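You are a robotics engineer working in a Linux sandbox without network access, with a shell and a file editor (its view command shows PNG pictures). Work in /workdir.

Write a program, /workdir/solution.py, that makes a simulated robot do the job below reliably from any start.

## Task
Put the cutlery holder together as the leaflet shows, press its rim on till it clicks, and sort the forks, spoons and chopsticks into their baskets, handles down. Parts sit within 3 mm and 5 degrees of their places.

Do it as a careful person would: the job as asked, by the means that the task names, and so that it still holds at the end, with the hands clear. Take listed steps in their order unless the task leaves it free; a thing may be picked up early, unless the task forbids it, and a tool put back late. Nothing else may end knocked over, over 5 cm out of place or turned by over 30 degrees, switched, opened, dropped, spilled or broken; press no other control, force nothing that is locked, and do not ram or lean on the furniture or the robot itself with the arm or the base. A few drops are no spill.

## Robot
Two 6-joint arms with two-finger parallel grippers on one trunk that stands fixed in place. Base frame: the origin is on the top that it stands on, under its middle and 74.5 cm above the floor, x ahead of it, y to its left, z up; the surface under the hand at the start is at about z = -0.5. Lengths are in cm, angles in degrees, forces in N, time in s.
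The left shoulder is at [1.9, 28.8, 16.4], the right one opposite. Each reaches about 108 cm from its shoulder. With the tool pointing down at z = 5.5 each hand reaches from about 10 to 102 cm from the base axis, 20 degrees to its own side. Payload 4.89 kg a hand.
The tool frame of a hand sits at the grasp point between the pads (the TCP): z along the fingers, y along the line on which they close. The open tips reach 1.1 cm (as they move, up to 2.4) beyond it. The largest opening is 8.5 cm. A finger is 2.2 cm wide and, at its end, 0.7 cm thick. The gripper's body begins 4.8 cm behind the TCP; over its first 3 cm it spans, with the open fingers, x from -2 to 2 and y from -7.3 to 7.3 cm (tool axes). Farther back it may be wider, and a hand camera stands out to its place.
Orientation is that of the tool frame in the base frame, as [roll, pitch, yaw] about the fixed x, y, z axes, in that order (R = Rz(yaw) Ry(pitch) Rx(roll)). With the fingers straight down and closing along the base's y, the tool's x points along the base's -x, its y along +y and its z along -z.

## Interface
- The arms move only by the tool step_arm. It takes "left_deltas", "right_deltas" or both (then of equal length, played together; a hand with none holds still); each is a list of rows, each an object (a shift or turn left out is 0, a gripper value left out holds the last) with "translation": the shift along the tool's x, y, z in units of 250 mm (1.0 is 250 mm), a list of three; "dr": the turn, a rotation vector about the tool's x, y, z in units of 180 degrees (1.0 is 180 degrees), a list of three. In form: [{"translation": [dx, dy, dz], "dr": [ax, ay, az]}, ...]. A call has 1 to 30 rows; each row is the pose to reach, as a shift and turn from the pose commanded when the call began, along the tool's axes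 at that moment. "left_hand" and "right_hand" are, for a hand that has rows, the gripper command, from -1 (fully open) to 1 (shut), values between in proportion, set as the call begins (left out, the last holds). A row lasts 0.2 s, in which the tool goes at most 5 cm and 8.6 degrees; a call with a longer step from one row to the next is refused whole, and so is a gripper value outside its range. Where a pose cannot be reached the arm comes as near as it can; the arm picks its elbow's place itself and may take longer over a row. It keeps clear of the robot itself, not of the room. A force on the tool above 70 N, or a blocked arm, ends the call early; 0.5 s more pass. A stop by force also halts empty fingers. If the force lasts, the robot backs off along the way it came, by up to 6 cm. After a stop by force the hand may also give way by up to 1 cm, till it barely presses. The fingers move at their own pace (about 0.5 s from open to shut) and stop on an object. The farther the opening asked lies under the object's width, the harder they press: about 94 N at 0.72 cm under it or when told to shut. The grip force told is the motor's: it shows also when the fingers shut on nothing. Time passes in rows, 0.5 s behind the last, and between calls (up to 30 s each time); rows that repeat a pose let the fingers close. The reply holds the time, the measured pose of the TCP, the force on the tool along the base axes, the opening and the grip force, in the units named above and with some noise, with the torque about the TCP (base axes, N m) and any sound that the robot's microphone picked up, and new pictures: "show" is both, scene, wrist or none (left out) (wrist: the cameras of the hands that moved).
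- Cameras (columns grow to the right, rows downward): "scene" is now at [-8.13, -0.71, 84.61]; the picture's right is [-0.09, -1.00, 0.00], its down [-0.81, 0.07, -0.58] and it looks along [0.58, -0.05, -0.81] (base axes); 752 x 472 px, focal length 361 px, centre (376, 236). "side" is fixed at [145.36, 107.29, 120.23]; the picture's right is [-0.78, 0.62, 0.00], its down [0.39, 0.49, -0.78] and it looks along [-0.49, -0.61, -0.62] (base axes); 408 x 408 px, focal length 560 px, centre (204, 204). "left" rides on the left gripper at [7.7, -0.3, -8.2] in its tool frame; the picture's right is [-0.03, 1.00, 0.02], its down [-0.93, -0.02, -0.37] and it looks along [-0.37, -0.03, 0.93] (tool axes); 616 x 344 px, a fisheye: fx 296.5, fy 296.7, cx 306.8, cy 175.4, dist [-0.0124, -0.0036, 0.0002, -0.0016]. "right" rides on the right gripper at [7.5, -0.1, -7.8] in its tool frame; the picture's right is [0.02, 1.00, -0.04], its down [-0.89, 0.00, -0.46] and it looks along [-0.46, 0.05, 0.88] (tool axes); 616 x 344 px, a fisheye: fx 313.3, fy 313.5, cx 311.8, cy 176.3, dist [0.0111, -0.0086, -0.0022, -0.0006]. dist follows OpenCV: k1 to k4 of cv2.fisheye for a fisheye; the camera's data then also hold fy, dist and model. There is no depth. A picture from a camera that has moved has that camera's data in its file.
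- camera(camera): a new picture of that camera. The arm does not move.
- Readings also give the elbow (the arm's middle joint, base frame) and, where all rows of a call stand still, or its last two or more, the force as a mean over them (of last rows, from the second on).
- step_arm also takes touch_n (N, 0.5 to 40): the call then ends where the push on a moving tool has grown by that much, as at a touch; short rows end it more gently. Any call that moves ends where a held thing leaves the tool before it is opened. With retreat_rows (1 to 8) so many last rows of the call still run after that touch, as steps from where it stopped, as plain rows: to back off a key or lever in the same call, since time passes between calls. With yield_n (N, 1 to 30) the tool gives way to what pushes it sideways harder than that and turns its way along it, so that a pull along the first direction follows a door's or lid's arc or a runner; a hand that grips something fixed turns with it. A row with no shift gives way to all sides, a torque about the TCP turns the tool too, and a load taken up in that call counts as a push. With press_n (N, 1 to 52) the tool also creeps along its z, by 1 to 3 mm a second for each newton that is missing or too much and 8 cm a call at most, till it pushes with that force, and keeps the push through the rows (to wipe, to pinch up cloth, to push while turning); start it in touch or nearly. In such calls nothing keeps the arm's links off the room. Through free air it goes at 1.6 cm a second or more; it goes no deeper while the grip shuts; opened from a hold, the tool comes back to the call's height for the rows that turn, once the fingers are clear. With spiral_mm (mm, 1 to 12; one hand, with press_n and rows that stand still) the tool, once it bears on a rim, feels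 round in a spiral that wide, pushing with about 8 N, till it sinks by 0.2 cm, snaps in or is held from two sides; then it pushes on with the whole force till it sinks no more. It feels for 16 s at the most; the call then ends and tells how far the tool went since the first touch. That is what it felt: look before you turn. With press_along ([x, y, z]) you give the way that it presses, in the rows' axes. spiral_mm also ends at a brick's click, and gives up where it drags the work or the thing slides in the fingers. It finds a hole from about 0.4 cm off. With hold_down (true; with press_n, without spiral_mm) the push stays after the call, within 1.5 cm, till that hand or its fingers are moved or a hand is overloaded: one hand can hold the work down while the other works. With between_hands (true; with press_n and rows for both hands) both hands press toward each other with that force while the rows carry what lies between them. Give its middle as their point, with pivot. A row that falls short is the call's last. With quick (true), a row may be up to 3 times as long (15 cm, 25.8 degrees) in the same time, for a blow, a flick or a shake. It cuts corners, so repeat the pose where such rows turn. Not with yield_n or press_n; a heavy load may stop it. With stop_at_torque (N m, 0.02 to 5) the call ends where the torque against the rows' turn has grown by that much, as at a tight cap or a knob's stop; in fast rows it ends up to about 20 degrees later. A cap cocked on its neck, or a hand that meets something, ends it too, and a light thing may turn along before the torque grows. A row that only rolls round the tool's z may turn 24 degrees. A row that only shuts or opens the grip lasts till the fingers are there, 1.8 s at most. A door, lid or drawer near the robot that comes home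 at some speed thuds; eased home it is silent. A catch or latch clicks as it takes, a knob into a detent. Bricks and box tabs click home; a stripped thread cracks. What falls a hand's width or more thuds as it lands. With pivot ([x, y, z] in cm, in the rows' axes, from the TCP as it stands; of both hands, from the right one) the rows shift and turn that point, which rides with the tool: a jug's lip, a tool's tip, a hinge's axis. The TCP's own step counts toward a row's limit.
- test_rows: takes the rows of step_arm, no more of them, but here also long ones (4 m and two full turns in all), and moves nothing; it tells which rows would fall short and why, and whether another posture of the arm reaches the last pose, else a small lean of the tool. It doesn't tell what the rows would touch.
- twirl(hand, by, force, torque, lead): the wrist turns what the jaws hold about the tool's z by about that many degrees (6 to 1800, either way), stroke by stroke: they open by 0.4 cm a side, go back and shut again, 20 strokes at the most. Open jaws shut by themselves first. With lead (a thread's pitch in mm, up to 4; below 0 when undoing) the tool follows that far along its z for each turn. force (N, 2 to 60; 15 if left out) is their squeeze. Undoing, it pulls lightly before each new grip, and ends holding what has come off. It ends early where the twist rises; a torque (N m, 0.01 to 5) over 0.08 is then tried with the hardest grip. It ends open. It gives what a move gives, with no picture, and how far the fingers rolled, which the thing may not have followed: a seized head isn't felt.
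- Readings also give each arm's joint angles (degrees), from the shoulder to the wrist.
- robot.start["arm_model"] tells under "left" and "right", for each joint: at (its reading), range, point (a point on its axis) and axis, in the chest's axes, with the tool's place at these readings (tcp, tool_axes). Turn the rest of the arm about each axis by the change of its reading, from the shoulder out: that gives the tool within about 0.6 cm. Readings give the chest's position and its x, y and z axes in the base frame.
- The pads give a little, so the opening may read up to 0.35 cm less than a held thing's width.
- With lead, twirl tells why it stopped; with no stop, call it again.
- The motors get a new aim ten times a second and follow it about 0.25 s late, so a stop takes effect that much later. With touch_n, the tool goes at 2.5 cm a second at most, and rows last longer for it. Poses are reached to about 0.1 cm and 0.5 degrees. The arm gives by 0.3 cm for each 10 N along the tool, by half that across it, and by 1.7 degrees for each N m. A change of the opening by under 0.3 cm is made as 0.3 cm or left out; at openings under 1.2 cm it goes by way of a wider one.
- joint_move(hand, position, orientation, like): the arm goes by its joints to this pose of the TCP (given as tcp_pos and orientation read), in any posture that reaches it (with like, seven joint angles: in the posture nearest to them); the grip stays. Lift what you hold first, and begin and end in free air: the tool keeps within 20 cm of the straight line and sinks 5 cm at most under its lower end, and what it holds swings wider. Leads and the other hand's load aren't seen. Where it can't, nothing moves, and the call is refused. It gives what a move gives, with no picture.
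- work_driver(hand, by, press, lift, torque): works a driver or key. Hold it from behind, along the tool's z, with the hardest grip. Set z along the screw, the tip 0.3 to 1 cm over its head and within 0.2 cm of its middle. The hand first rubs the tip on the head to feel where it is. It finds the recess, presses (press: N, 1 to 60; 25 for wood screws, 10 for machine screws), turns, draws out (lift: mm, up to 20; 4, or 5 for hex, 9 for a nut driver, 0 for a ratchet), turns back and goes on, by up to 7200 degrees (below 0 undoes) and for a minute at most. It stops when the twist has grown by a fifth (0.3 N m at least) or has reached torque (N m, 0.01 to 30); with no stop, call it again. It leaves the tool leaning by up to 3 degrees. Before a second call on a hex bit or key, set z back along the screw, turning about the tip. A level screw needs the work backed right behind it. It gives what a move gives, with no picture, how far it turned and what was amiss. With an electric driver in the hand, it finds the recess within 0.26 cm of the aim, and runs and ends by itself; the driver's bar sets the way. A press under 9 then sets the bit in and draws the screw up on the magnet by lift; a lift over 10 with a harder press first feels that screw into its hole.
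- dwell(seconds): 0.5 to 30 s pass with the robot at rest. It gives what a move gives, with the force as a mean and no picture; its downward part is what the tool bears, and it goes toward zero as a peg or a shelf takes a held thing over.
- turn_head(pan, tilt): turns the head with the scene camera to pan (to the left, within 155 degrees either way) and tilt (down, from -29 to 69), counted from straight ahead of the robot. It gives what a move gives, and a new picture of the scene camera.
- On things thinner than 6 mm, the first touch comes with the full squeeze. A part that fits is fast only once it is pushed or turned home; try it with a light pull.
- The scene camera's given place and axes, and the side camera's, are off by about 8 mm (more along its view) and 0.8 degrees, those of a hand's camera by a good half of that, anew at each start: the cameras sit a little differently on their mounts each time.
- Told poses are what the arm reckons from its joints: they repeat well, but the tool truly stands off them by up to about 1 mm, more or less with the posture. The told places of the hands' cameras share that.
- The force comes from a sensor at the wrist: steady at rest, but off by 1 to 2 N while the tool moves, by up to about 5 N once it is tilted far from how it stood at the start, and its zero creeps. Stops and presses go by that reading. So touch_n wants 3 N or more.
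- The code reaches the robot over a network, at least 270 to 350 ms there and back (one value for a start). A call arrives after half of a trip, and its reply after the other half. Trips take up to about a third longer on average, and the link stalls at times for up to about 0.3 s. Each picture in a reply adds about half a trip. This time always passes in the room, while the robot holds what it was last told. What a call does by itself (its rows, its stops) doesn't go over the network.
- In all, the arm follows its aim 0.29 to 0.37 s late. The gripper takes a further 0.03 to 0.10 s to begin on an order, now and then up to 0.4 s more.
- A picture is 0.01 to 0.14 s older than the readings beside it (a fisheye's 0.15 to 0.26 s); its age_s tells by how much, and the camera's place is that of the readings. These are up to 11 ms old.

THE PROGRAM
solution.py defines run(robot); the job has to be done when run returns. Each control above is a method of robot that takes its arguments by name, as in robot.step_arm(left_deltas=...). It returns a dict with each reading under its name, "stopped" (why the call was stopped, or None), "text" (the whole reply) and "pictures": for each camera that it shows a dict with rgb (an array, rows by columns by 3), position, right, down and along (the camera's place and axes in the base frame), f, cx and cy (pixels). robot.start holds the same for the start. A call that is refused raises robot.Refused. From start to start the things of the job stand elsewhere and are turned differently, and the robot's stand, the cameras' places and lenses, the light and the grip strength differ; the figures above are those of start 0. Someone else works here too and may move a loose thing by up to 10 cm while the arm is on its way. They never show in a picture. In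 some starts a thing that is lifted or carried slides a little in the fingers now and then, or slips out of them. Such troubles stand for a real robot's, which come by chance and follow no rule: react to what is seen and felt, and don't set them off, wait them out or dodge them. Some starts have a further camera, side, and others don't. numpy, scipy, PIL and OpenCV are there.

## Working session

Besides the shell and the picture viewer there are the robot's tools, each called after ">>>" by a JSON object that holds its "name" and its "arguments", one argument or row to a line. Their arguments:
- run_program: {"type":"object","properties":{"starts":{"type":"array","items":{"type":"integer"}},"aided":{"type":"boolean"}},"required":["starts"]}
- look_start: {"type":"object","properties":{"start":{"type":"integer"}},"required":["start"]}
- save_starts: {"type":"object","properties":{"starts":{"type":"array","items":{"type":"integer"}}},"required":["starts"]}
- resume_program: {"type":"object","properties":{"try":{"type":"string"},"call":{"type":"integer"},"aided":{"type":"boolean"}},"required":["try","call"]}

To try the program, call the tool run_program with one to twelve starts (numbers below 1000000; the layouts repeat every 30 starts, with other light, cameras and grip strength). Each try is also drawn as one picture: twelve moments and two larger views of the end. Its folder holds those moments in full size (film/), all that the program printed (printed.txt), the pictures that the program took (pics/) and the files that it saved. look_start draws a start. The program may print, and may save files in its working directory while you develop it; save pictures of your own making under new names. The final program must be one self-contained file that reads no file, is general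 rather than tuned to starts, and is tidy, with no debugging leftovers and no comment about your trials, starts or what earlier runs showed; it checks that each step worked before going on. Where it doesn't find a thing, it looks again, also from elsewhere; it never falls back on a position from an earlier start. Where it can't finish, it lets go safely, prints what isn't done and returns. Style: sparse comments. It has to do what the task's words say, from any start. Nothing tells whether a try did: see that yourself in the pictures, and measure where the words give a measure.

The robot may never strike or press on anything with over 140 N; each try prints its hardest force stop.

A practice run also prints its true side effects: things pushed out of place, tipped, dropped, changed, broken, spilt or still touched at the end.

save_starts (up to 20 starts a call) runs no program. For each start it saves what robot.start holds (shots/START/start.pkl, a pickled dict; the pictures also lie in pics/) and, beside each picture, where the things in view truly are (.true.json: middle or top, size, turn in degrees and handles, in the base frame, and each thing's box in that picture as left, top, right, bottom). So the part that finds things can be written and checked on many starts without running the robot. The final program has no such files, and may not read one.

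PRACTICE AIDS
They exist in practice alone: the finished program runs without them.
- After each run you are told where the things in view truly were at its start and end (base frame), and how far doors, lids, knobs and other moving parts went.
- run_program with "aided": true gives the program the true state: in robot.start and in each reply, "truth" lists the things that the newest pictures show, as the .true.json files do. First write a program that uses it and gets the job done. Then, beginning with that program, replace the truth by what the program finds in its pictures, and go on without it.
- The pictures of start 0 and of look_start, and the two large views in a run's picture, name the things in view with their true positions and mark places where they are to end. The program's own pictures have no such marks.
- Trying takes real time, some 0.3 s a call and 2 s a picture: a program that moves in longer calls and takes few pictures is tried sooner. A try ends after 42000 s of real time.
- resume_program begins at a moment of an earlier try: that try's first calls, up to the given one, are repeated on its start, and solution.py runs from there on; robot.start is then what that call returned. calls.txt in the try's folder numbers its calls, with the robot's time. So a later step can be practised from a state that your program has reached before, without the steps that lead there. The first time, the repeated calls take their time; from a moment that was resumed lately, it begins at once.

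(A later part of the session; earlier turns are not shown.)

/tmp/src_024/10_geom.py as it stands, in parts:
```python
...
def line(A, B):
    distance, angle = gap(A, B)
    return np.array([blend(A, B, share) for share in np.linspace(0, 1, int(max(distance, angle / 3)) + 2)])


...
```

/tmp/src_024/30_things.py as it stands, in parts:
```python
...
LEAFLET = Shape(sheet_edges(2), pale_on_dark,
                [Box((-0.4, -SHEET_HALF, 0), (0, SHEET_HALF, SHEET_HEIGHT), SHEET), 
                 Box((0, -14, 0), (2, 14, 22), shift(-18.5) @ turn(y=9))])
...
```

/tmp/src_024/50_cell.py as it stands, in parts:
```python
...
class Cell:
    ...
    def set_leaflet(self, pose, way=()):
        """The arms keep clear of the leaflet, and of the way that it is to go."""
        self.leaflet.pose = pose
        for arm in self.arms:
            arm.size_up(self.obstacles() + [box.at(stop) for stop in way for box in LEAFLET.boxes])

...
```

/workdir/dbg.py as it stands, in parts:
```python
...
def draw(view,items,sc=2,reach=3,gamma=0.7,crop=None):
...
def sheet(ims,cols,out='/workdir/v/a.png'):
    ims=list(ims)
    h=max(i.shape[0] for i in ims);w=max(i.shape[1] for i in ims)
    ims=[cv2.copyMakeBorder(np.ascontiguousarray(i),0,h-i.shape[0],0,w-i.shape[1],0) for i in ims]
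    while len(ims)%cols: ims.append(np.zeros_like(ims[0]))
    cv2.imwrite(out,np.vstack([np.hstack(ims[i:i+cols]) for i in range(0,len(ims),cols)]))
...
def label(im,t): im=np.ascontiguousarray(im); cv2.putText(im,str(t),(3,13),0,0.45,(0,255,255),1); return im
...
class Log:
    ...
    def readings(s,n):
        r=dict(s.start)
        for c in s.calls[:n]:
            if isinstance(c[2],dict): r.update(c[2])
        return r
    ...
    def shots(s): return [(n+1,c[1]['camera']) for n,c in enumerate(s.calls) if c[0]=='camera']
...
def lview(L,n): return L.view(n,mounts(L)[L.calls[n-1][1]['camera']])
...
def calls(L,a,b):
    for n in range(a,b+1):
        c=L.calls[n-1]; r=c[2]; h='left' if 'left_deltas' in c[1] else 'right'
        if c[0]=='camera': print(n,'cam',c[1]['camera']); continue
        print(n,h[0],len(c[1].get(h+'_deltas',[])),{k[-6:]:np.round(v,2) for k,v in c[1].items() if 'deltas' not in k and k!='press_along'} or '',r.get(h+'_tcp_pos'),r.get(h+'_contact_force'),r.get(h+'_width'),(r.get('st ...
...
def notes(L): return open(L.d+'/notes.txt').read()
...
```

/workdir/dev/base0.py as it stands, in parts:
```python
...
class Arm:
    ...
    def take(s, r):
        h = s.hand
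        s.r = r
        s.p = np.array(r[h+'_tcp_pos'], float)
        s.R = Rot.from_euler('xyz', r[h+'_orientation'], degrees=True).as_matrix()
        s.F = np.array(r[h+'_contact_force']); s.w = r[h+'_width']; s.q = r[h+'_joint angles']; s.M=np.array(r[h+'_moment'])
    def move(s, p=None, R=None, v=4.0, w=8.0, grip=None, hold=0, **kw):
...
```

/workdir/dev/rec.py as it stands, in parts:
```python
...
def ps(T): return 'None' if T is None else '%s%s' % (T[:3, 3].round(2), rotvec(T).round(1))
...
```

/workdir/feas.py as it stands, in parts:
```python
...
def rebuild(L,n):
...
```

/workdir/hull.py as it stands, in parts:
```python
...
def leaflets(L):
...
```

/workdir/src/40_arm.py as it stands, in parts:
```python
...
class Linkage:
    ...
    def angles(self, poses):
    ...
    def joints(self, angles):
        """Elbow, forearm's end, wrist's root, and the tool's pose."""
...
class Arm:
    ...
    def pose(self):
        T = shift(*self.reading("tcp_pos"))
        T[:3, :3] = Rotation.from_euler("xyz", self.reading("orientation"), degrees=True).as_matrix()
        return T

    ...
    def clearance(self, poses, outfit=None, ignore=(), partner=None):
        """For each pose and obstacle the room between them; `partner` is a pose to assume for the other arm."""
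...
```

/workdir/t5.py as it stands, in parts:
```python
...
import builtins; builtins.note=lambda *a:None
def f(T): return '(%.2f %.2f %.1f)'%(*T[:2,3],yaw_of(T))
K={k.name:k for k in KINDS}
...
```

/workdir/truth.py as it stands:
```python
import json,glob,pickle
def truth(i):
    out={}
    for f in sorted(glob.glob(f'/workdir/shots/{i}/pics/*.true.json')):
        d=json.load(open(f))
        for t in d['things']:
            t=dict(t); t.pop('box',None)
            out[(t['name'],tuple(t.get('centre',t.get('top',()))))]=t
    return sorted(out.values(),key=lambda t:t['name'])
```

View /workdir/v/a.png

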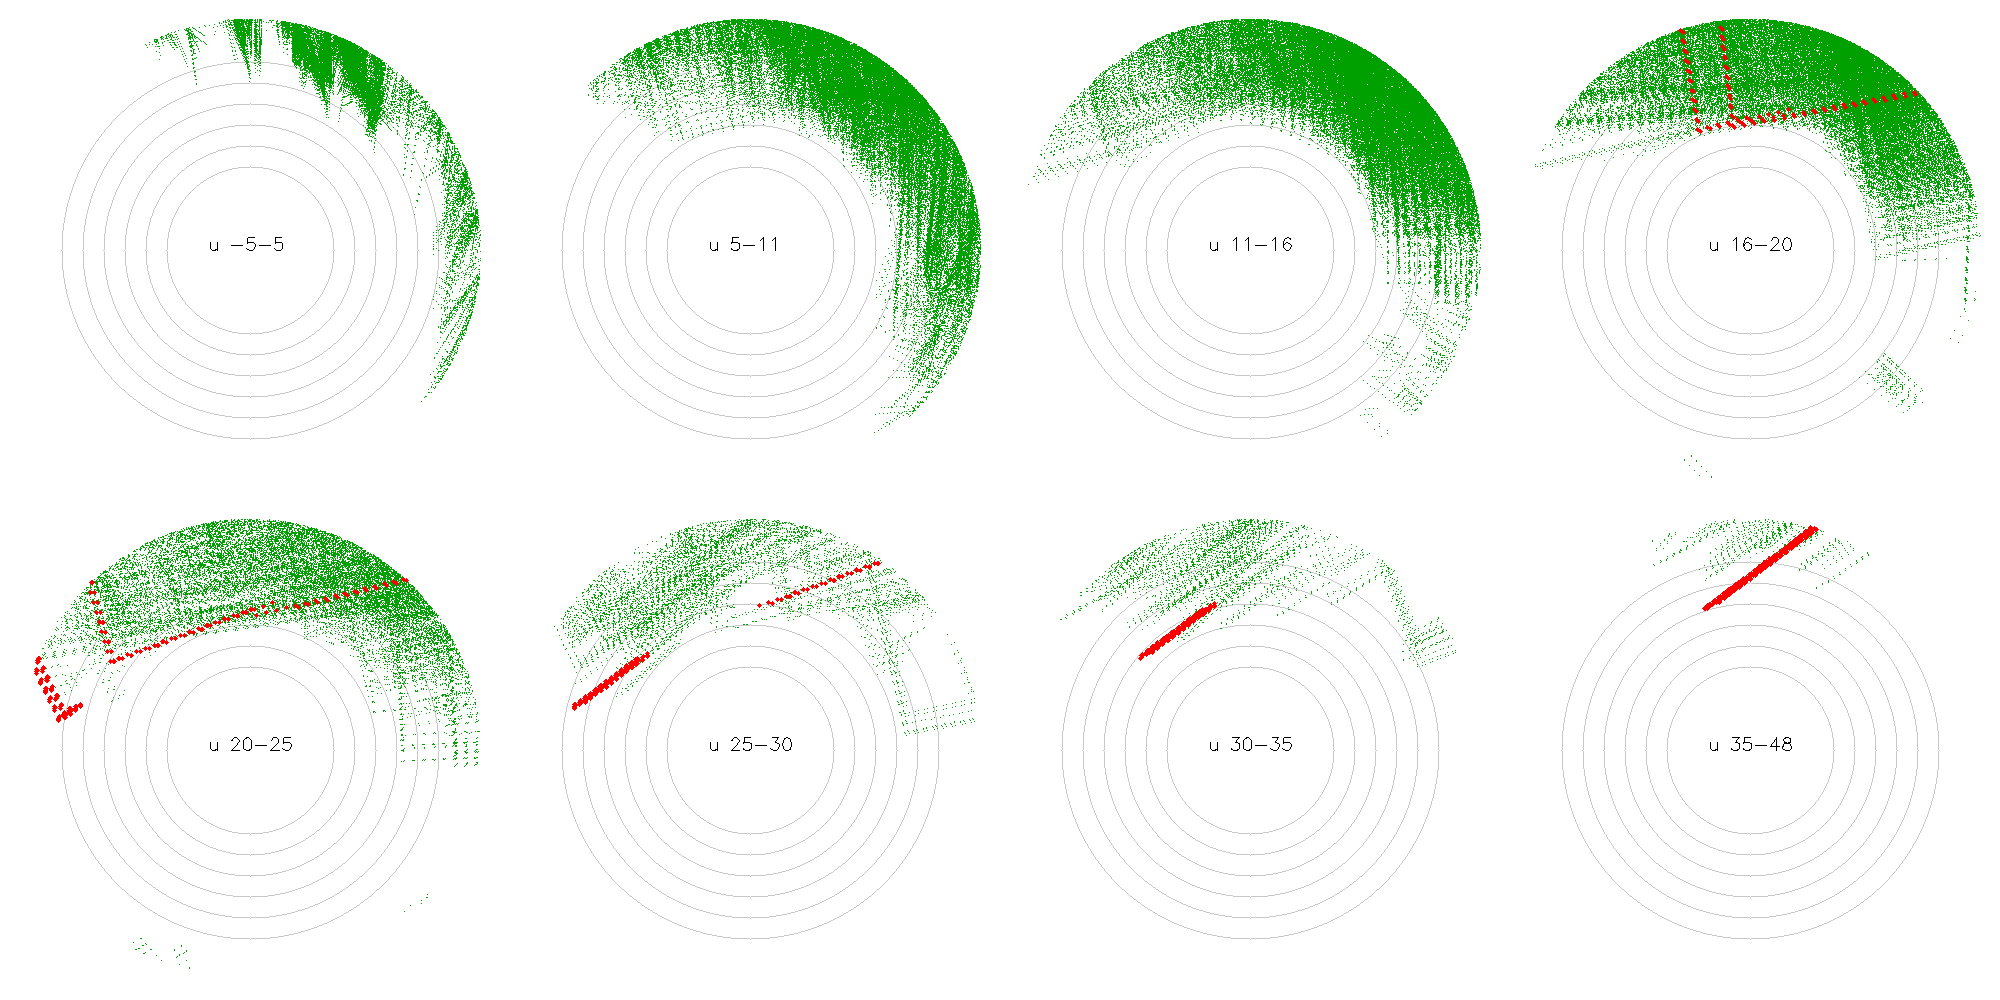

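```bash
cd /workdir && cat dbg.py && cat feas.py && cat dry.sh && ls runs/024_start176 runs/024_start176/film
```

```text
import glob,pickle,json,time,os,sys
for f in sorted(glob.glob('/workdir/src/*.py')): exec(compile(open(f).read(),f,'exec'))
np.set_printoptions(suppress=True,precision=2,linewidth=170)
def loadpic(f):
    d=json.load(open(f[:-4]+'.json')); d['rgb']=cv2.imread(f)[:,:,::-1].copy(); return d
def draw(view,items,sc=2,reach=3,gamma=0.7,crop=None):
    im=cv2.resize((255*(view.rgb.clip(0,255)/255)**gamma).astype(np.uint8)[:,:,::-1],None,fx=sc,fy=sc,interpolation=cv2.INTER_CUBIC)
    P=lambda uv:tuple(np.round(((uv+.5)*sc-.5)*16).astype(int)); al=[]
    for shape,T in items:
        f=shape.match(view,T,reach)
        for p,uv,s in zip(view.project(apply(T,f[0])),f[2],f[3]):
            cv2.circle(im,P(p),20,(0,255,255),-1,cv2.LINE_AA,4); al.append(p)
            if s>0: cv2.line(im,P(p),P(uv),(255,0,255),1,cv2.LINE_AA,4)
    if crop:
        c=(np.min(al,0)+np.max(al,0))/2*sc if al else np.array(im.shape[1::-1])/2
        im=cv2.getRectSubPix(im,crop,tuple(map(float,np.round(c)-.5)))
    return im
def sheet(ims,cols,out='/workdir/v/a.png'):
    ims=list(ims)
    h=max(i.shape[0] for i in ims);w=max(i.shape[1] for i in ims)
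    ims=[cv2.copyMakeBorder(np.ascontiguousarray(i),0,h-i.shape[0],0,w-i.shape[1],0) for i in ims]
    while len(ims)%cols: ims.append(np.zeros_like(ims[0]))
    cv2.imwrite(out,np.vstack([np.hstack(ims[i:i+cols]) for i in range(0,len(ims),cols)]))
def ps(T): return '%s %s'%(T[:3,3].round(2),rotvec(T).round(1))
def label(im,t): im=np.ascontiguousarray(im); cv2.putText(im,str(t),(3,13),0,0.45,(0,255,255),1); return im
def loadsurvey(d):
    tray,leaf,out=pickle.load(open(d+'/survey.pkl','rb')); V=[]
    for o in out:
        v=View.__new__(View); v.__dict__=o; v.rgb=v.rgb.astype(np.float32); v.blinds=Boxes([Box(*b) for b in o['blinds']]+[b.at(leaf) for b in LEAFLET.boxes]); V.append(v)
    return tray,leaf,V
SURV=sorted(os.path.dirname(f) for f in glob.glob('/workdir/runs/*/survey.pkl'))
def startof(d): return int(d.rstrip('/').split('start')[-1])
from truth import truth
class Log:
    def __init__(s,d):
        s.d=d=glob.glob('/workdir/runs/'+d)[-1] if not os.path.isdir(d) else d; s.start,s.calls=pickle.load(open(d+'/log.pkl','rb'))
    def readings(s,n):
        r=dict(s.start)
        for c in s.calls[:n]:
            if isinstance(c[2],dict): r.update(c[2])
        return r
    def tool(s,n,h):
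        r=s.readings(n); T=shift(*r[h+'_tcp_pos']); T[:3,:3]=Rotation.from_euler('xyz',r[h+'_orientation'],degrees=True).as_matrix(); return T
    def pic(s,n):
        h,p=next(iter(s.calls[n-1][2]['pictures'].items())); f=sorted(glob.glob('%s/pics/*_%s.png'%(s.d,h)),key=lambda f:int(os.path.basename(f).split('_')[0]))[sum(1 for c in s.calls[:n] if isinstance(c[2],dict) and h in c[2]['pictures'])]; return h,dict(p,rgb=cv2.imread(f)[:,:,::-1].copy())
    def shots(s): return [(n+1,c[1]['camera']) for n,c in enumerate(s.calls) if c[0]=='camera']
    def view(s,n,mount=np.eye(4)):
        r=s.readings(n); return View(s.pic(n)[1],mount,[b.at(s.tool(n,h)) for h in ('left','right') for b in finger_boxes(r[h+'_width'])])
import re
def mounts(L):
    txt=open(L.d+'/notes.txt').read(); return {m[0]:twist(np.array(eval(m[1]))) for m in re.findall(r'MOUNT (\w+) (\[.*?\])',txt)}
def P(s):
    v=np.array(re.findall(r'-?\d+\.?\d*',s),float); return twist(v)
def lview(L,n): return L.view(n,mounts(L)[L.calls[n-1][1]['camera']])
def takes(L):
    txt=open(L.d+'/notes.txt').read(); out=[]
    for n,h,name,p in re.findall(r'#(\d+) +take \((\w+),([a-z ]+)(\[.*?\]\[.*?\]),Grasp\) ->',txt):
        n=int(n); k=max(j for j in range(n) if L.calls[j][1].get(h+'_hand')==1.0); out.append((n,h,name,P(p),inv(L.tool(k,h))@P(p)))
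    return out
def calls(L,a,b):
    for n in range(a,b+1):
        c=L.calls[n-1]; r=c[2]; h='left' if 'left_deltas' in c[1] else 'right'
        if c[0]=='camera': print(n,'cam',c[1]['camera']); continue
        print(n,h[0],len(c[1].get(h+'_deltas',[])),{k[-6:]:np.round(v,2) for k,v in c[1].items() if 'deltas' not in k and k!='press_along'} or '',r.get(h+'_tcp_pos'),r.get(h+'_contact_force'),r.get(h+'_width'),(r.get('stopped') or '')[11:17],r.get('heard',''))
def piece_blinds(L,n,H):
    txt=open(L.d+'/notes.txt').read(); out=[]; K={k.name:k for k in KINDS}
    for m,name,sl in re.findall(r'#(\d+) stands (\w+) \[.*?\]\[.*?\] \[(.*?)\]',txt):
        if int(m)<n:
            k=K[name]; half=(0.3,0.3) if k is CHOPSTICK else (0.5,1.2)
            out.append(Box((-half[0],-half[1],0),(*half,np.ptp(k.shape.spine[:,0])+.4),H@shift(*map(float,sl.split()[:2]),.6)))
    for m,h,name,p,hold in takes(L):
        if m<n and not any(c[1].get(h+'_hand',1)<1 for c in L.calls[m:n]) and L.readings(n)[h+'_width']>.2:
            out+=[b.at(L.tool(n,h)@hold) for b in K[name].shape.boxes]
    return out
HOLDERS=(('019_start36',flat(43.2,1.6,.17,-5.5)),('019_start31',flat(44.9,-3.2,.37,2.7)),('019_start35',flat(47.55,3.6,.02,3.2)))
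def notes(L): return open(L.d+'/notes.txt').read()
def tray0(L): return P(re.findall(r'MOUNT \w+ \[.*?\] \S+ (.*)',notes(L))[-1])
def holder(L): return P(re.findall(r'stands \w+ (\[.*?\]\[.*?\])',notes(L))[-1])
def moves(L):
    lk={h:Linkage(np.add(L.start["chest position"], L.start["arm_model"][h]["point"][0])) for h in ('left','right')}
    for n,c in enumerate(L.calls,1):
        if c[0]=='step_arm' and isinstance(c[2],dict):
            h='left' if 'left_deltas' in c[1] else 'right'; r=c[2]
            T=shift(*r[h+'_tcp_pos']); T[:3,:3]=Rotation.from_euler('xyz',r[h+'_orientation'],degrees=True).as_matrix()
            a=lk[h].angles(T[None]); cs,rad=lk[h].spheres(a,hand_spheres(r[h+'_width'])); yield n,h,T,a[0],cs[0],rad,r
def crop(L,n,p,sc=2.2,size=(620,400)):
    v=lview(L,n); c=v.project(np.array(p,float)); im=cv2.resize((255*(v.rgb/255)**.7).astype(np.uint8)[:,:,::-1],None,fx=sc,fy=sc,interpolation=cv2.INTER_CUBIC)
    return label(cv2.getRectSubPix(im,size,tuple(map(float,c*sc))),'%s #%d'%(L.d[-3:],n))
from dbg import *
LAY=pickle.load(open('/workdir/layout.pkl','rb'))
KN={'sleeve':(SLEEVE,4.2,90),'green':(GREEN_BASKET,5.2,90),'blue':(BLUE_BASKET,5.2,90),'red fork':(RED_BASKET,5.2,90),'red chop':(CHOPSTICK,1.1,0),'cream spoon':(SPOON,.6,0),'cream fork':(FORK,.6,0)}
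MEAS={19:(26.0,10.2,0.7),3:(30.5,13.0,6.5),7:(30.7,15.6,-1.8),9:(26.1,-9.4,-1.1),29:(28.6,-8.6,-5.5),2:(30.5,-8.6,8.7),13:(37.1,12.3,-3.6),0:(34.0,-3.8,4.6)}
class FR:
    Refused=KeyError
    def __init__(s,i): s.start=pickle.load(open('/workdir/shots/%d/start.pkl'%i,'rb'))
def world(i):
    c=Cell(FR(i)); tr=truth(i); z=[t for t in tr if 'sleeve' in t['name']][0]['centre'][2]-4.2
    tray,leaf=LAY[i][:2]; tray=flat(*tray[:2,3],z,yaw_of(tray)); x,y,a=MEAS.get(i,(*leaf[:2,3],yaw_of(leaf))); leaf=flat(x,y,z-MAT,a)
    c.tray,c.leaflet=Thing('tray',TRAY.shape,tray,TRAY,True),Thing('leaflet',LEAFLET,leaf); c.things=[c.tray,c.leaflet,Thing('rim',RIM.shape,tray@shift(-10),RIM)]
    for t in tr:
        for k,(kind,h,dy) in KN.items():
            if k in t['name']: c.things.append(Thing(kind.name,kind.shape,flat(*t['centre'][:2],t['centre'][2]-h,t['yaw']+dy),kind)); break
    c.set_leaflet(leaf); return c
def why(arm,poses,outfit,ignore):
    c=arm.cell; r=arm.clearance(poses,outfit,ignore).min(0); away=[*ignore,*(a.load for a in c.arms)]
    names=['post','behind','wall','top']+['unk']*len(c.unknown)+[t.name for t in c.things if t not in away for b in t.shape.boxes]+['self','other']
    return 'reach' if r.min()<-90 else '%s %.1f'%(names[r.argmin()],r.min())
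def rebuild(L,n):
    "the cell as it was at call n (loose things left out)"
    txt='\n'.join(l for l in notes(L).split('\n') if re.match(r'#\d+',l) and int(l.split()[0][1:])<=n); K={k.name:k for k in KINDS}
    c=world(startof(L.d)%30); leaf=c.leaflet.pose; r=FR(0); r.start=L.start; c2=Cell(r); c2.tray,c2.leaflet=c.tray,c.leaflet; c=c2
    st=re.findall(r'stands (\w+) (\[.*?\]\[.*?\]) \[(.*?)\]',txt); c.tray.pose=P(st[-1][1]) if st else tray0(L); c.things=[c.tray,c.leaflet]
    lf=re.findall(r'\d leaflet (\[.*)',txt); leaf=P(lf[-1]) if lf else leaf; leaf[2,3]=c.level-MAT
    for k,s in zip((SLEEVE,*BASKETS,RIM),(SEATS[1],*SEATS,RIM_SEAT)):
        if any(float(x)>.57 for x in re.findall(r'sits %s (\S+)'%k.name,txt)): c.settle(k,c.tray.pose@s)
    for name,_,sl in st: c.settle(K[name],c.tray.pose@shift(*map(float,sl.split()),TRAY_FLOOR))
    c.set_leaflet(leaf); c.readings=L.readings(n); return c
def restore(d):
    r=FR(0); r.start=Log(d).start; c=Cell(r); tray,leaf,th=pickle.load(open('/workdir/v/%s.pkl'%d,'rb')); K={k.name:k for k in KINDS}
    c.tray,c.leaflet=Thing('tray',TRAY.shape,tray,TRAY,True),Thing('leaflet',LEAFLET,leaf)
    c.things=[c.tray,c.leaflet]+[Thing(n,K[n].seated_shape if p else K[n].shape,T,K[n],p) for n,T,p in th]; c.set_leaflet(leaf); return c
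#!/bin/bash
export OMP_NUM_THREADS=1 OPENBLAS_NUM_THREADS=1; cd /workdir
echo ${@:-$(seq 0 29)} | xargs -n 1 -P 2 timeout 250 python dry.py | sort -n > v/dry.txt
grep -c . v/dry.txt; grep -E 'TROUBLE|HIT|LIMIT' v/dry.txt | sed -E 's/^([0-9]+) .*( [^ ]+ [^ ]+ \[from)/\1 ..\2/' | cut -c1-400
grep -oE '^[0-9]+|SLIDE[^ ]*|cpu.*' v/dry.txt | tr '\n' ' '
runs/024_start176:
calls.txt
film
film.png
log.pkl
notes.txt
pics
printed.txt
solution.py

runs/024_start176/film:
00_0s.png
01_46s.png
02_103s.png
03_191s.png
04_317s.png
05_494s.png
06_682s.png
07_889s.png
08_1115s.png
09_1372s.png
10_1690s.png
11_2080s.png
```

```bash
cd /workdir && cat > /tmp/a.py <<'E'
from hull import *
ims=[]
for d in ('024_start176','024_start170'):
    L=Log(d); lf=leaflets(L); print([(k,p is not None and ps(p),s) for k,p,s in lf])
    txt=notes(L); m=[int(x) for x in re.findall(r'#(\d+) MOUNT',txt)]
    ns=[n for n,h in L.shots() if n>m[1]][:2]
    for n in ns: ims.append(label(draw(lview(L,n),[(LEAFLET,lf[0][1])],1.5),n))
    print(re.findall(r'.*leaflet.*',txt)[:12])
sheet(ims,2)
E
./py /tmp/a.py
```

```text
[(0, '[34.49 -4.86 -0.22] [ 0.   0.  -0.9]', np.float64(0.5787610745279185))]
[]
[(0, '[26.73  4.5  -0.66] [ 0.   0.  -1.8]', np.float64(0.5663208101989256)), (545, False, 0), (554, '[26.44 -1.66 -0.66] [ 0.   0.  -2.1]', 1), (723, False, 0), (732, '[26.64  4.47 -0.66] [ 0.   0.  -1.7]', 1)]
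['#554 leaflet [26.56 -1.51 -0.66][ 0.   0.  -1.8]', '#560 leaflet [26.44 -1.66 -0.66][ 0.   0.  -2.1]', '#560  slide_leaflet ([26.64 -1.5  -0.66][ 0.   0.  -1.8]) -> None', '#732 leaflet [26.7   4.37 -0.66][ 0.   0.  -2.1]', '#737 leaflet [26.64  4.47 -0.66][ 0.   0.  -1.7]', '#737  slide_leaflet ([26.73  4.49 -0.66][ 0.   0.  -1.8]) -> None']
```

View /workdir/v/a.png

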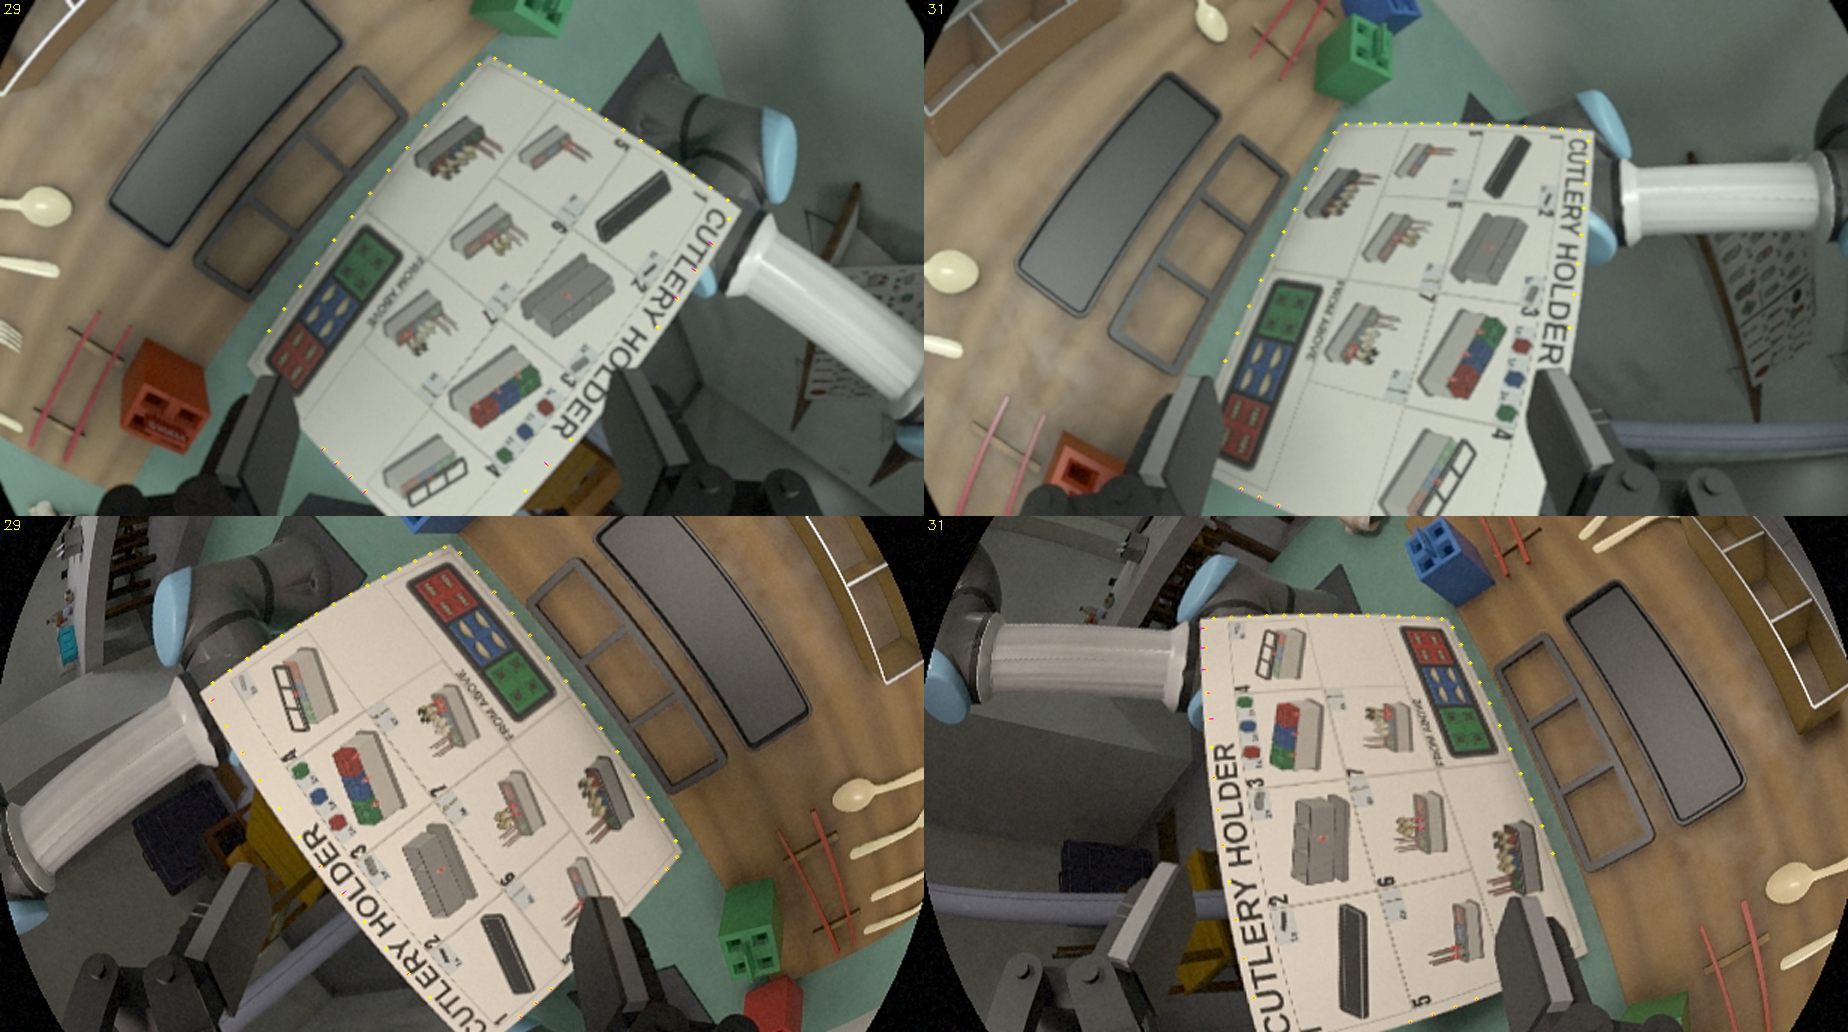

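```bash
cd /workdir && cat > /tmp/a.py <<'E'
from hull import *
for d,ns in (('024_start176',(494,523,599)),('024_start170',(679,)),('021_start140',(611,))):
    L=Log(d); lf=leaflets(L)
    for n in ns:
        c=rebuild(L,n); c.set_leaflet([p for k,p,s in lf if k<n][-1])
        h='left' if 'left_deltas' in L.calls[n-1][1] else 'right'; arm=[a for a in c.arms if a.name==h][0]
        r=arm.clearance(arm.pose[None])[0]
        names=['post','behind','wall','top']+[t.name for t in c.things for b in t.shape.boxes]+['self','other']
        a=arm.linkage.angles(arm.pose[None])
        print(d,n,h,a.round(0),[(k,round(v,1)) for k,v in zip(names,r) if v<6], arm.linkage.joints(a)[0], L.readings(n)[h+'_elbow'],L.readings(n)[h+'_joint angles'])
        print(L.calls[n-1][2]['text'][-300:].replace('\n',' | '))
E
./py /tmp/a.py; grep -n leant runs/024_start176/notes.txt | cut -c1-200; python -c "
import cv2,numpy as np,glob
fs=sorted(glob.glob('runs/024_start176/film/*.png'))
ims=[cv2.imread(f) for f in fs]; print(ims[0].shape)
"; grep -E '^ *(48[0-9]|49[0-4])\b' runs/024_start176/calls.txt | cut -c1-100
```

```text
024_start176 494 right [[  13.   42.   39.  -33.   10. -165.]] [('leaflet', np.float64(-0.1)), ('leaflet', np.float64(5.7))] [[ 33.92 -35.59  47.79]] [33.71, -34.88, 47.79] [12.9, 42.3, 0.0, 39.5, 48.6, 80.0, -164.8]
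 joints allow a turn about the tool's z of: [340.0, -10.0] | the right upper arm leant on something, up to 37 N | chest position: [0.0, -0.0, 16.39] | chest axes: [[1.0, 0.0, 0.0003], [0.0, 1.0, -0.0002], [-0.0003, 0.0002, 1.0]] | head pan, tilt: [-5.4, 53.1] | hardest press of base, trunk or arm so far: 37 N
024_start176 523 right [[ 18.  46.  42. -38.   8.  10.]] [('leaflet', np.float64(0.2)), ('leaflet', np.float64(5.1)), ('chopstick', np.float64(5.3))] [[ 34.8  -32.4   46.13]] [34.59, -31.71, 46.19] [18.4, 45.6, 0.0, 42.0, 49.4, 81.5, 10.0]
joints allow a turn about the tool's z of: [160.0, -180.0] | the right upper arm leant on something, up to 22 N | chest position: [0.0, -0.0, 16.39] | chest axes: [[1.0, 0.0, 0.0002], [0.0, 1.0, -0.0001], [-0.0002, 0.0001, 1.0]] | head pan, tilt: [-5.4, 53.1] | hardest press of base, trunk or arm so far: 37 N
024_start176 599 right [[ 31.  54.  64. -40. -42. -38.]] [('top', np.float64(0.3)), ('tray', np.float64(3.1)), ('leaflet', np.float64(0.3)), ('leaflet', np.float64(3.8)), ('sleeve', np.float64(1.0)), ('green basket', np.float64(2.9)), ('blue basket', np.float64(1.4)), ('blue basket', np.float64(4.5)), ('red basket', np.float64(3.2)), ('rim', np.float64(1.0)), ('chopstick', np.float64(1.6)), ('chopstick', np.float64(1.8)), ('chopstick', np.float64(0.3)), ('chopstick', np.float64(0.2)), ('spoon', np.float64(5.4)), ('spoon', np.float64(5.3)), ('self', np.float64(1.8))] [[ 35.28 -24.34  41.63]] [34.88, -23.7, 41.6] [31.1, 53.6, 0.0, 64.2, 78.0, 131.9, -38.4]
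joints allow a turn about the tool's z of: [210.0, -130.0] | the right upper arm leant on something, up to 19 N | chest position: [0.0, -0.0, 16.39] | chest axes: [[1.0, 0.0, 0.0001], [0.0, 1.0, -0.0001], [-0.0001, 0.0001, 1.0]] | head pan, tilt: [-5.4, 53.1] | hardest press of base, trunk or arm so far: 37 N
024_start170 679 left [[-62.  65.  49.  22.  28. -48.]] [('top', np.float64(0.4)), ('leaflet', np.float64(0.6)), ('leaflet', np.float64(3.7)), ('chopstick', np.float64(1.4)), ('chopstick', np.float64(3.4)), ('chopstick', np.float64(3.6)), ('chopstick', np.float64(5.7))] [[23.95  8.08 34.68]] [23.29, 7.81, 34.71] [62.1, 64.5, 0.0, 49.0, 136.1, 117.7, 48.2]
44.6, 28.7, 90.0, 0.7] | right_elbow: [-5.4, -41.4, 57.29] | left joints allow a turn about the tool's z of: [220.0, -120.0] | the left upper arm leant on something, up to 13 N | chest position: [-0.01, -0.0, 16.42] | chest axes: [[1.0, 0.0, 0.0], [0.0, 1.0, 0.0], [0.0, 0.0, 1.0]] | head pan, tilt: [-8.6, 58.0]
021_start140 611 left [[-62.  65.  49.  23.  28. -48.]] [('top', np.float64(0.3)), ('leaflet', np.float64(0.5)), ('leaflet', np.float64(3.6)), ('chopstick', np.float64(1.4)), ('chopstick', np.float64(3.4)), ('chopstick', np.float64(3.6)), ('chopstick', np.float64(5.7))] [[24.    8.09 34.6 ]] [23.4, 7.79, 34.59] [62.0, 64.6, 0.0, 49.2, 136.5, 117.8, 48.1]
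, 29.1, 90.1, 0.1] | right_elbow: [-5.8, -41.4, 57.2] | left joints allow a turn about the tool's z of: [220.0, -120.0] | the left upper arm leant on something, up to 14 N | chest position: [0.0, 0.02, 16.41] | chest axes: [[1.0, 0.0, 0.0001], [0.0, 1.0, 0.0], [-0.0001, 0.0, 1.0]] | head pan, tilt: [-5.6, 56.7]
174:#494 TEXT the right upper arm leant on something, up to 37 N / hardest press of base, trunk or arm so far: 37 N
175:#495 TEXT the right upper arm leant on something, up to 36 N / hardest press of base, trunk or arm so far: 37 N
176:#497 TEXT the right upper arm leant on something, up to 36 N / hardest press of base, trunk or arm so far: 37 N
177:#499 TEXT the right upper arm leant on something, up to 35 N / hardest press of base, trunk or arm so far: 37 N
179:#500 TEXT the right upper arm leant on something, up to 34 N / hardest press of base, trunk or arm so far: 37 N
181:#502 TEXT the right upper arm leant on something, up to 22 N / hardest press of base, trunk or arm so far: 37 N
208:#523 TEXT the right upper arm leant on something, up to 22 N / hardest press of base, trunk or arm so far: 37 N
209:#524 TEXT the right upper arm leant on something, up to 22 N / hardest press of base, trunk or arm so far: 37 N
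210:#526 TEXT the right upper arm leant on something, up to 21 N / hardest press of base, trunk or arm so far: 37 N
211:#528 TEXT the right upper arm leant on something, up to 21 N / hardest press of base, trunk or arm so far: 37 N
213:#529 TEXT the right upper arm leant on something, up to 25 N / hardest press of base, trunk or arm so far: 37 N
215:#531 TEXT the right upper arm leant on something, up to 25 N / hardest press of base, trunk or arm so far: 37 N
296:#599 TEXT the right upper arm leant on something, up to 19 N / hardest press of base, trunk or arm so far: 37 N
297:#600 TEXT the right upper arm leant on something, up to 18 N / hardest press of base, trunk or arm so far: 37 N
299:#601 TEXT the right upper arm leant on something, up to 22 N / hardest press of base, trunk or arm so far: 37 N
(400, 640, 3)
480 1192.1 s camera
481 1194.3 s step_arm
482 1197.5 s step_arm
483 1197.8 s camera
484 1200.0 s step_arm
485 1201.5 s dwell
486 1205.0 s step_arm
487 1206.4 s dwell
488 1208.1 s step_arm
489 1210.0 s step_arm
490 1211.8 s step_arm
491 1217.0 s step_arm
492 1221.6 s step_arm
493 1226.2 s step_arm
494 1231.0 s step_arm
```

```bash
cd /workdir && cat > /tmp/a.py <<'E'
from hull import *
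rows=[]
for f in sorted(glob.glob('v/hull_*.pkl')):
    lf,rec=pickle.load(open(f,'rb')); L=None
    for nm,n,h,Q,l0,l1,earlier in rec:
        if nm!='upper arm': continue
        d=np.hypot(Q[:,1]-13.8,Q[:,2])
        if d.min()<7.6:
            L=L or Log(f[7:-4]); a=L.calls[n-1][2][h+'_joint angles']; q=Q[d.argmin()]
            down=np.sin(np.radians(a[1]))*q[2]/d.min()
            rows.append((down,d.min(),f[7:-4],n,h,a[1],(q-[0,13.8,0]).round(1),l0,l1,earlier))
img=np.full((700,1300,3),255,np.uint8)
for x in np.arange(5.6,7.7,0.2): cv2.line(img,(int((x-5.5)*600),0),(int((x-5.5)*600),700),(220,220,220)); cv2.putText(img,'%.1f'%x,(int((x-5.5)*600),690),0,.5,(0,0,0))
for y in np.arange(0,1,0.1): cv2.putText(img,'%.1f'%y,(0,int(620-y*600)),0,.5,(0,0,0))
for r in rows: cv2.circle(img,(int((r[1]-5.5)*600),int(620-r[0]*600)),4 if r[7] else 2,(0,0,255) if r[7] and r[8] else (0,160,255) if r[7] else (200,200,0) if r[9] else (0,140,0),-1)
cv2.imwrite('v/a.png',img)
seen=set()
for r in sorted(rows,key=lambda r:r[1]):
    if r[0]>0.55 and r[1]<6.7 and (r[2],r[4]) not in seen: seen.add((r[2],r[4])); print('%.2f %.2f'%r[:2],*r[2:])
E
./py /tmp/a.py
```

```text
0.67 0.27 020_start127 517 left 43.5 [13.   0.1  0.3] None None True
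0.72 5.74 024_start175 480 left 46.8 [19.3 -1.   5.7] None None False
0.81 5.74 021_start138 296 left 54.5 [23.  -0.6  5.7] None None False
0.80 5.75 023_start168 318 left 53.3 [22.  -0.7  5.7] None None False
0.84 5.82 021_start139 279 right 61.6 [29.9 -1.6  5.6] None None False
0.62 5.85 023_start157 315 left 40.5 [16.9 -1.7  5.6] None None False
0.83 5.87 024_start178 370 right 56.0 [25.1 -0.5  5.8] None None False
0.67 5.88 024_start176 494 right 42.3 [17.8 -0.7  5.8] ('upper arm', 37) ('upper arm', 36) False
0.74 5.89 024_start174 603 right 55.3 [23.9  2.6  5.3] None None False
0.60 5.90 024_start172 623 left 37.9 [16.2  1.1  5.8] None None False
0.73 5.92 022_start148 340 left 46.8 [19.7 -0.3  5.9] None None False
0.57 5.93 023_start167 314 left 46.3 [18.2  3.6  4.7] None None False
0.60 5.93 023_start166 515 left 37.4 [16.   0.6  5.9] None None False
0.63 5.94 023_start158 597 left 40.9 [16.4  1.8  5.7] None None False
0.77 5.94 023_start163 283 left 50.8 [21.5 -0.8  5.9] None None False
0.77 5.97 021_start133 262 left 50.5 [21.2 -0.5  5.9] None None False
0.59 5.99 021_start136 490 left 36.6 [15.8  0.6  6. ] None None False
0.66 6.01 021_start135 590 left 62.8 [28.5 -4.   4.5] None None False
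0.69 6.01 021_start144 533 left 44.0 [18.3  0.2  6. ] None None False
0.74 6.05 024_start174 366 left 49.6 [20.9 -1.4  5.9] None None False
0.73 6.05 021_start144 483 right 55.1 [23.8  2.7  5.4] None None False
0.84 6.05 024_start169 382 right 61.1 [29.9 -1.6  5.8] None None False
0.76 6.07 020_start131 335 right 49.5 [20.7 -0.4  6.1] None None False
0.64 6.07 020_start129 348 right 57.7 [23.4 -4.   4.6] None None True
0.60 6.16 021_start137 568 right 42.8 [17.4 -2.8  5.5] None None False
0.69 6.19 024_start173 304 left 43.4 [17.9 -0.3  6.2] None None False
0.67 6.20 022_start151 847 left 43.0 [17.9 -1.1  6.1] None None False
0.57 6.25 021_start136 294 right 40.5 [16.8 -2.9  5.5] None None False
0.56 6.26 020_start124 375 right 34.5 [14.7  0.6  6.2] None None False
0.73 6.29 022_start145 535 left 47.3 [20.2 -0.9  6.2] None None False
0.64 6.29 020_start130 358 right 51.8 [21.8  3.6  5.1] None None False
0.63 6.30 022_start152 288 right 39.6 [16.8 -0.8  6.2] None None False
0.56 6.35 023_start166 321 right 40.4 [16.7 -3.2  5.5] None None False
0.82 6.35 022_start148 409 right 55.2 [25.1 -0.6  6.3] None None False
0.56 6.36 020_start131 438 left 39.0 [16.   3.   5.6] None None False
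0.69 6.41 020_start124 397 left 48.2 [19.5  2.5  5.9] None None False
0.65 6.41 023_start159 319 right 57.7 [23.8 -4.1  4.9] None None True
0.63 6.42 020_start122 213 right 39.2 [16.8 -0.8  6.4] None None False
0.69 6.42 024_start178 355 left 43.9 [19.   0.6  6.4] None None False
0.70 6.45 021_start135 387 right 60.0 [27.2 -3.8  5.2] None None False
0.70 6.45 023_start165 430 right 60.0 [27.1 -3.8  5.2] None None False
0.71 6.45 020_start120 199 right 46.1 [19.5 -1.   6.4] None None False
0.68 6.47 023_start167 598 right 48.1 [20.4  2.6  5.9] None None False
0.64 6.49 024_start189 343 right 57.0 [23.5 -4.2  4.9] None None False
0.72 6.50 021_start140 612 left 64.7 [31.5 -3.9  5.2] ('upper arm', 17) ('upper arm', 17) True
0.65 6.51 021_start140 455 right 60.6 [26.4 -4.4  4.8] None None False
0.61 6.52 024_start179 536 left 38.2 [16.1 -1.1  6.4] None None False
0.82 6.54 020_start132 240 right 58.5 [27.   1.8  6.3] None None False
0.88 6.55 022_start154 638 right 63.6 [32.5  1.3  6.4] None None False
0.74 6.58 024_start170 681 left 64.6 [31.7 -3.8  5.4] ('upper arm', 12) ('upper arm', 12) True
0.55 6.59 023_start160 442 left 34.6 [15.7 -1.6  6.4] None None False
0.64 6.60 024_start179 333 right 59.0 [25.2 -4.4  5. ] None None False
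0.61 6.64 021_start137 220 left 44.0 [18.4  3.2  5.8] None None False
0.68 6.65 023_start160 506 right 50.5 [22.1  3.2  5.8] None None False
0.59 6.68 024_start177 377 right 46.7 [19.5  3.9  5.4] None None False
```

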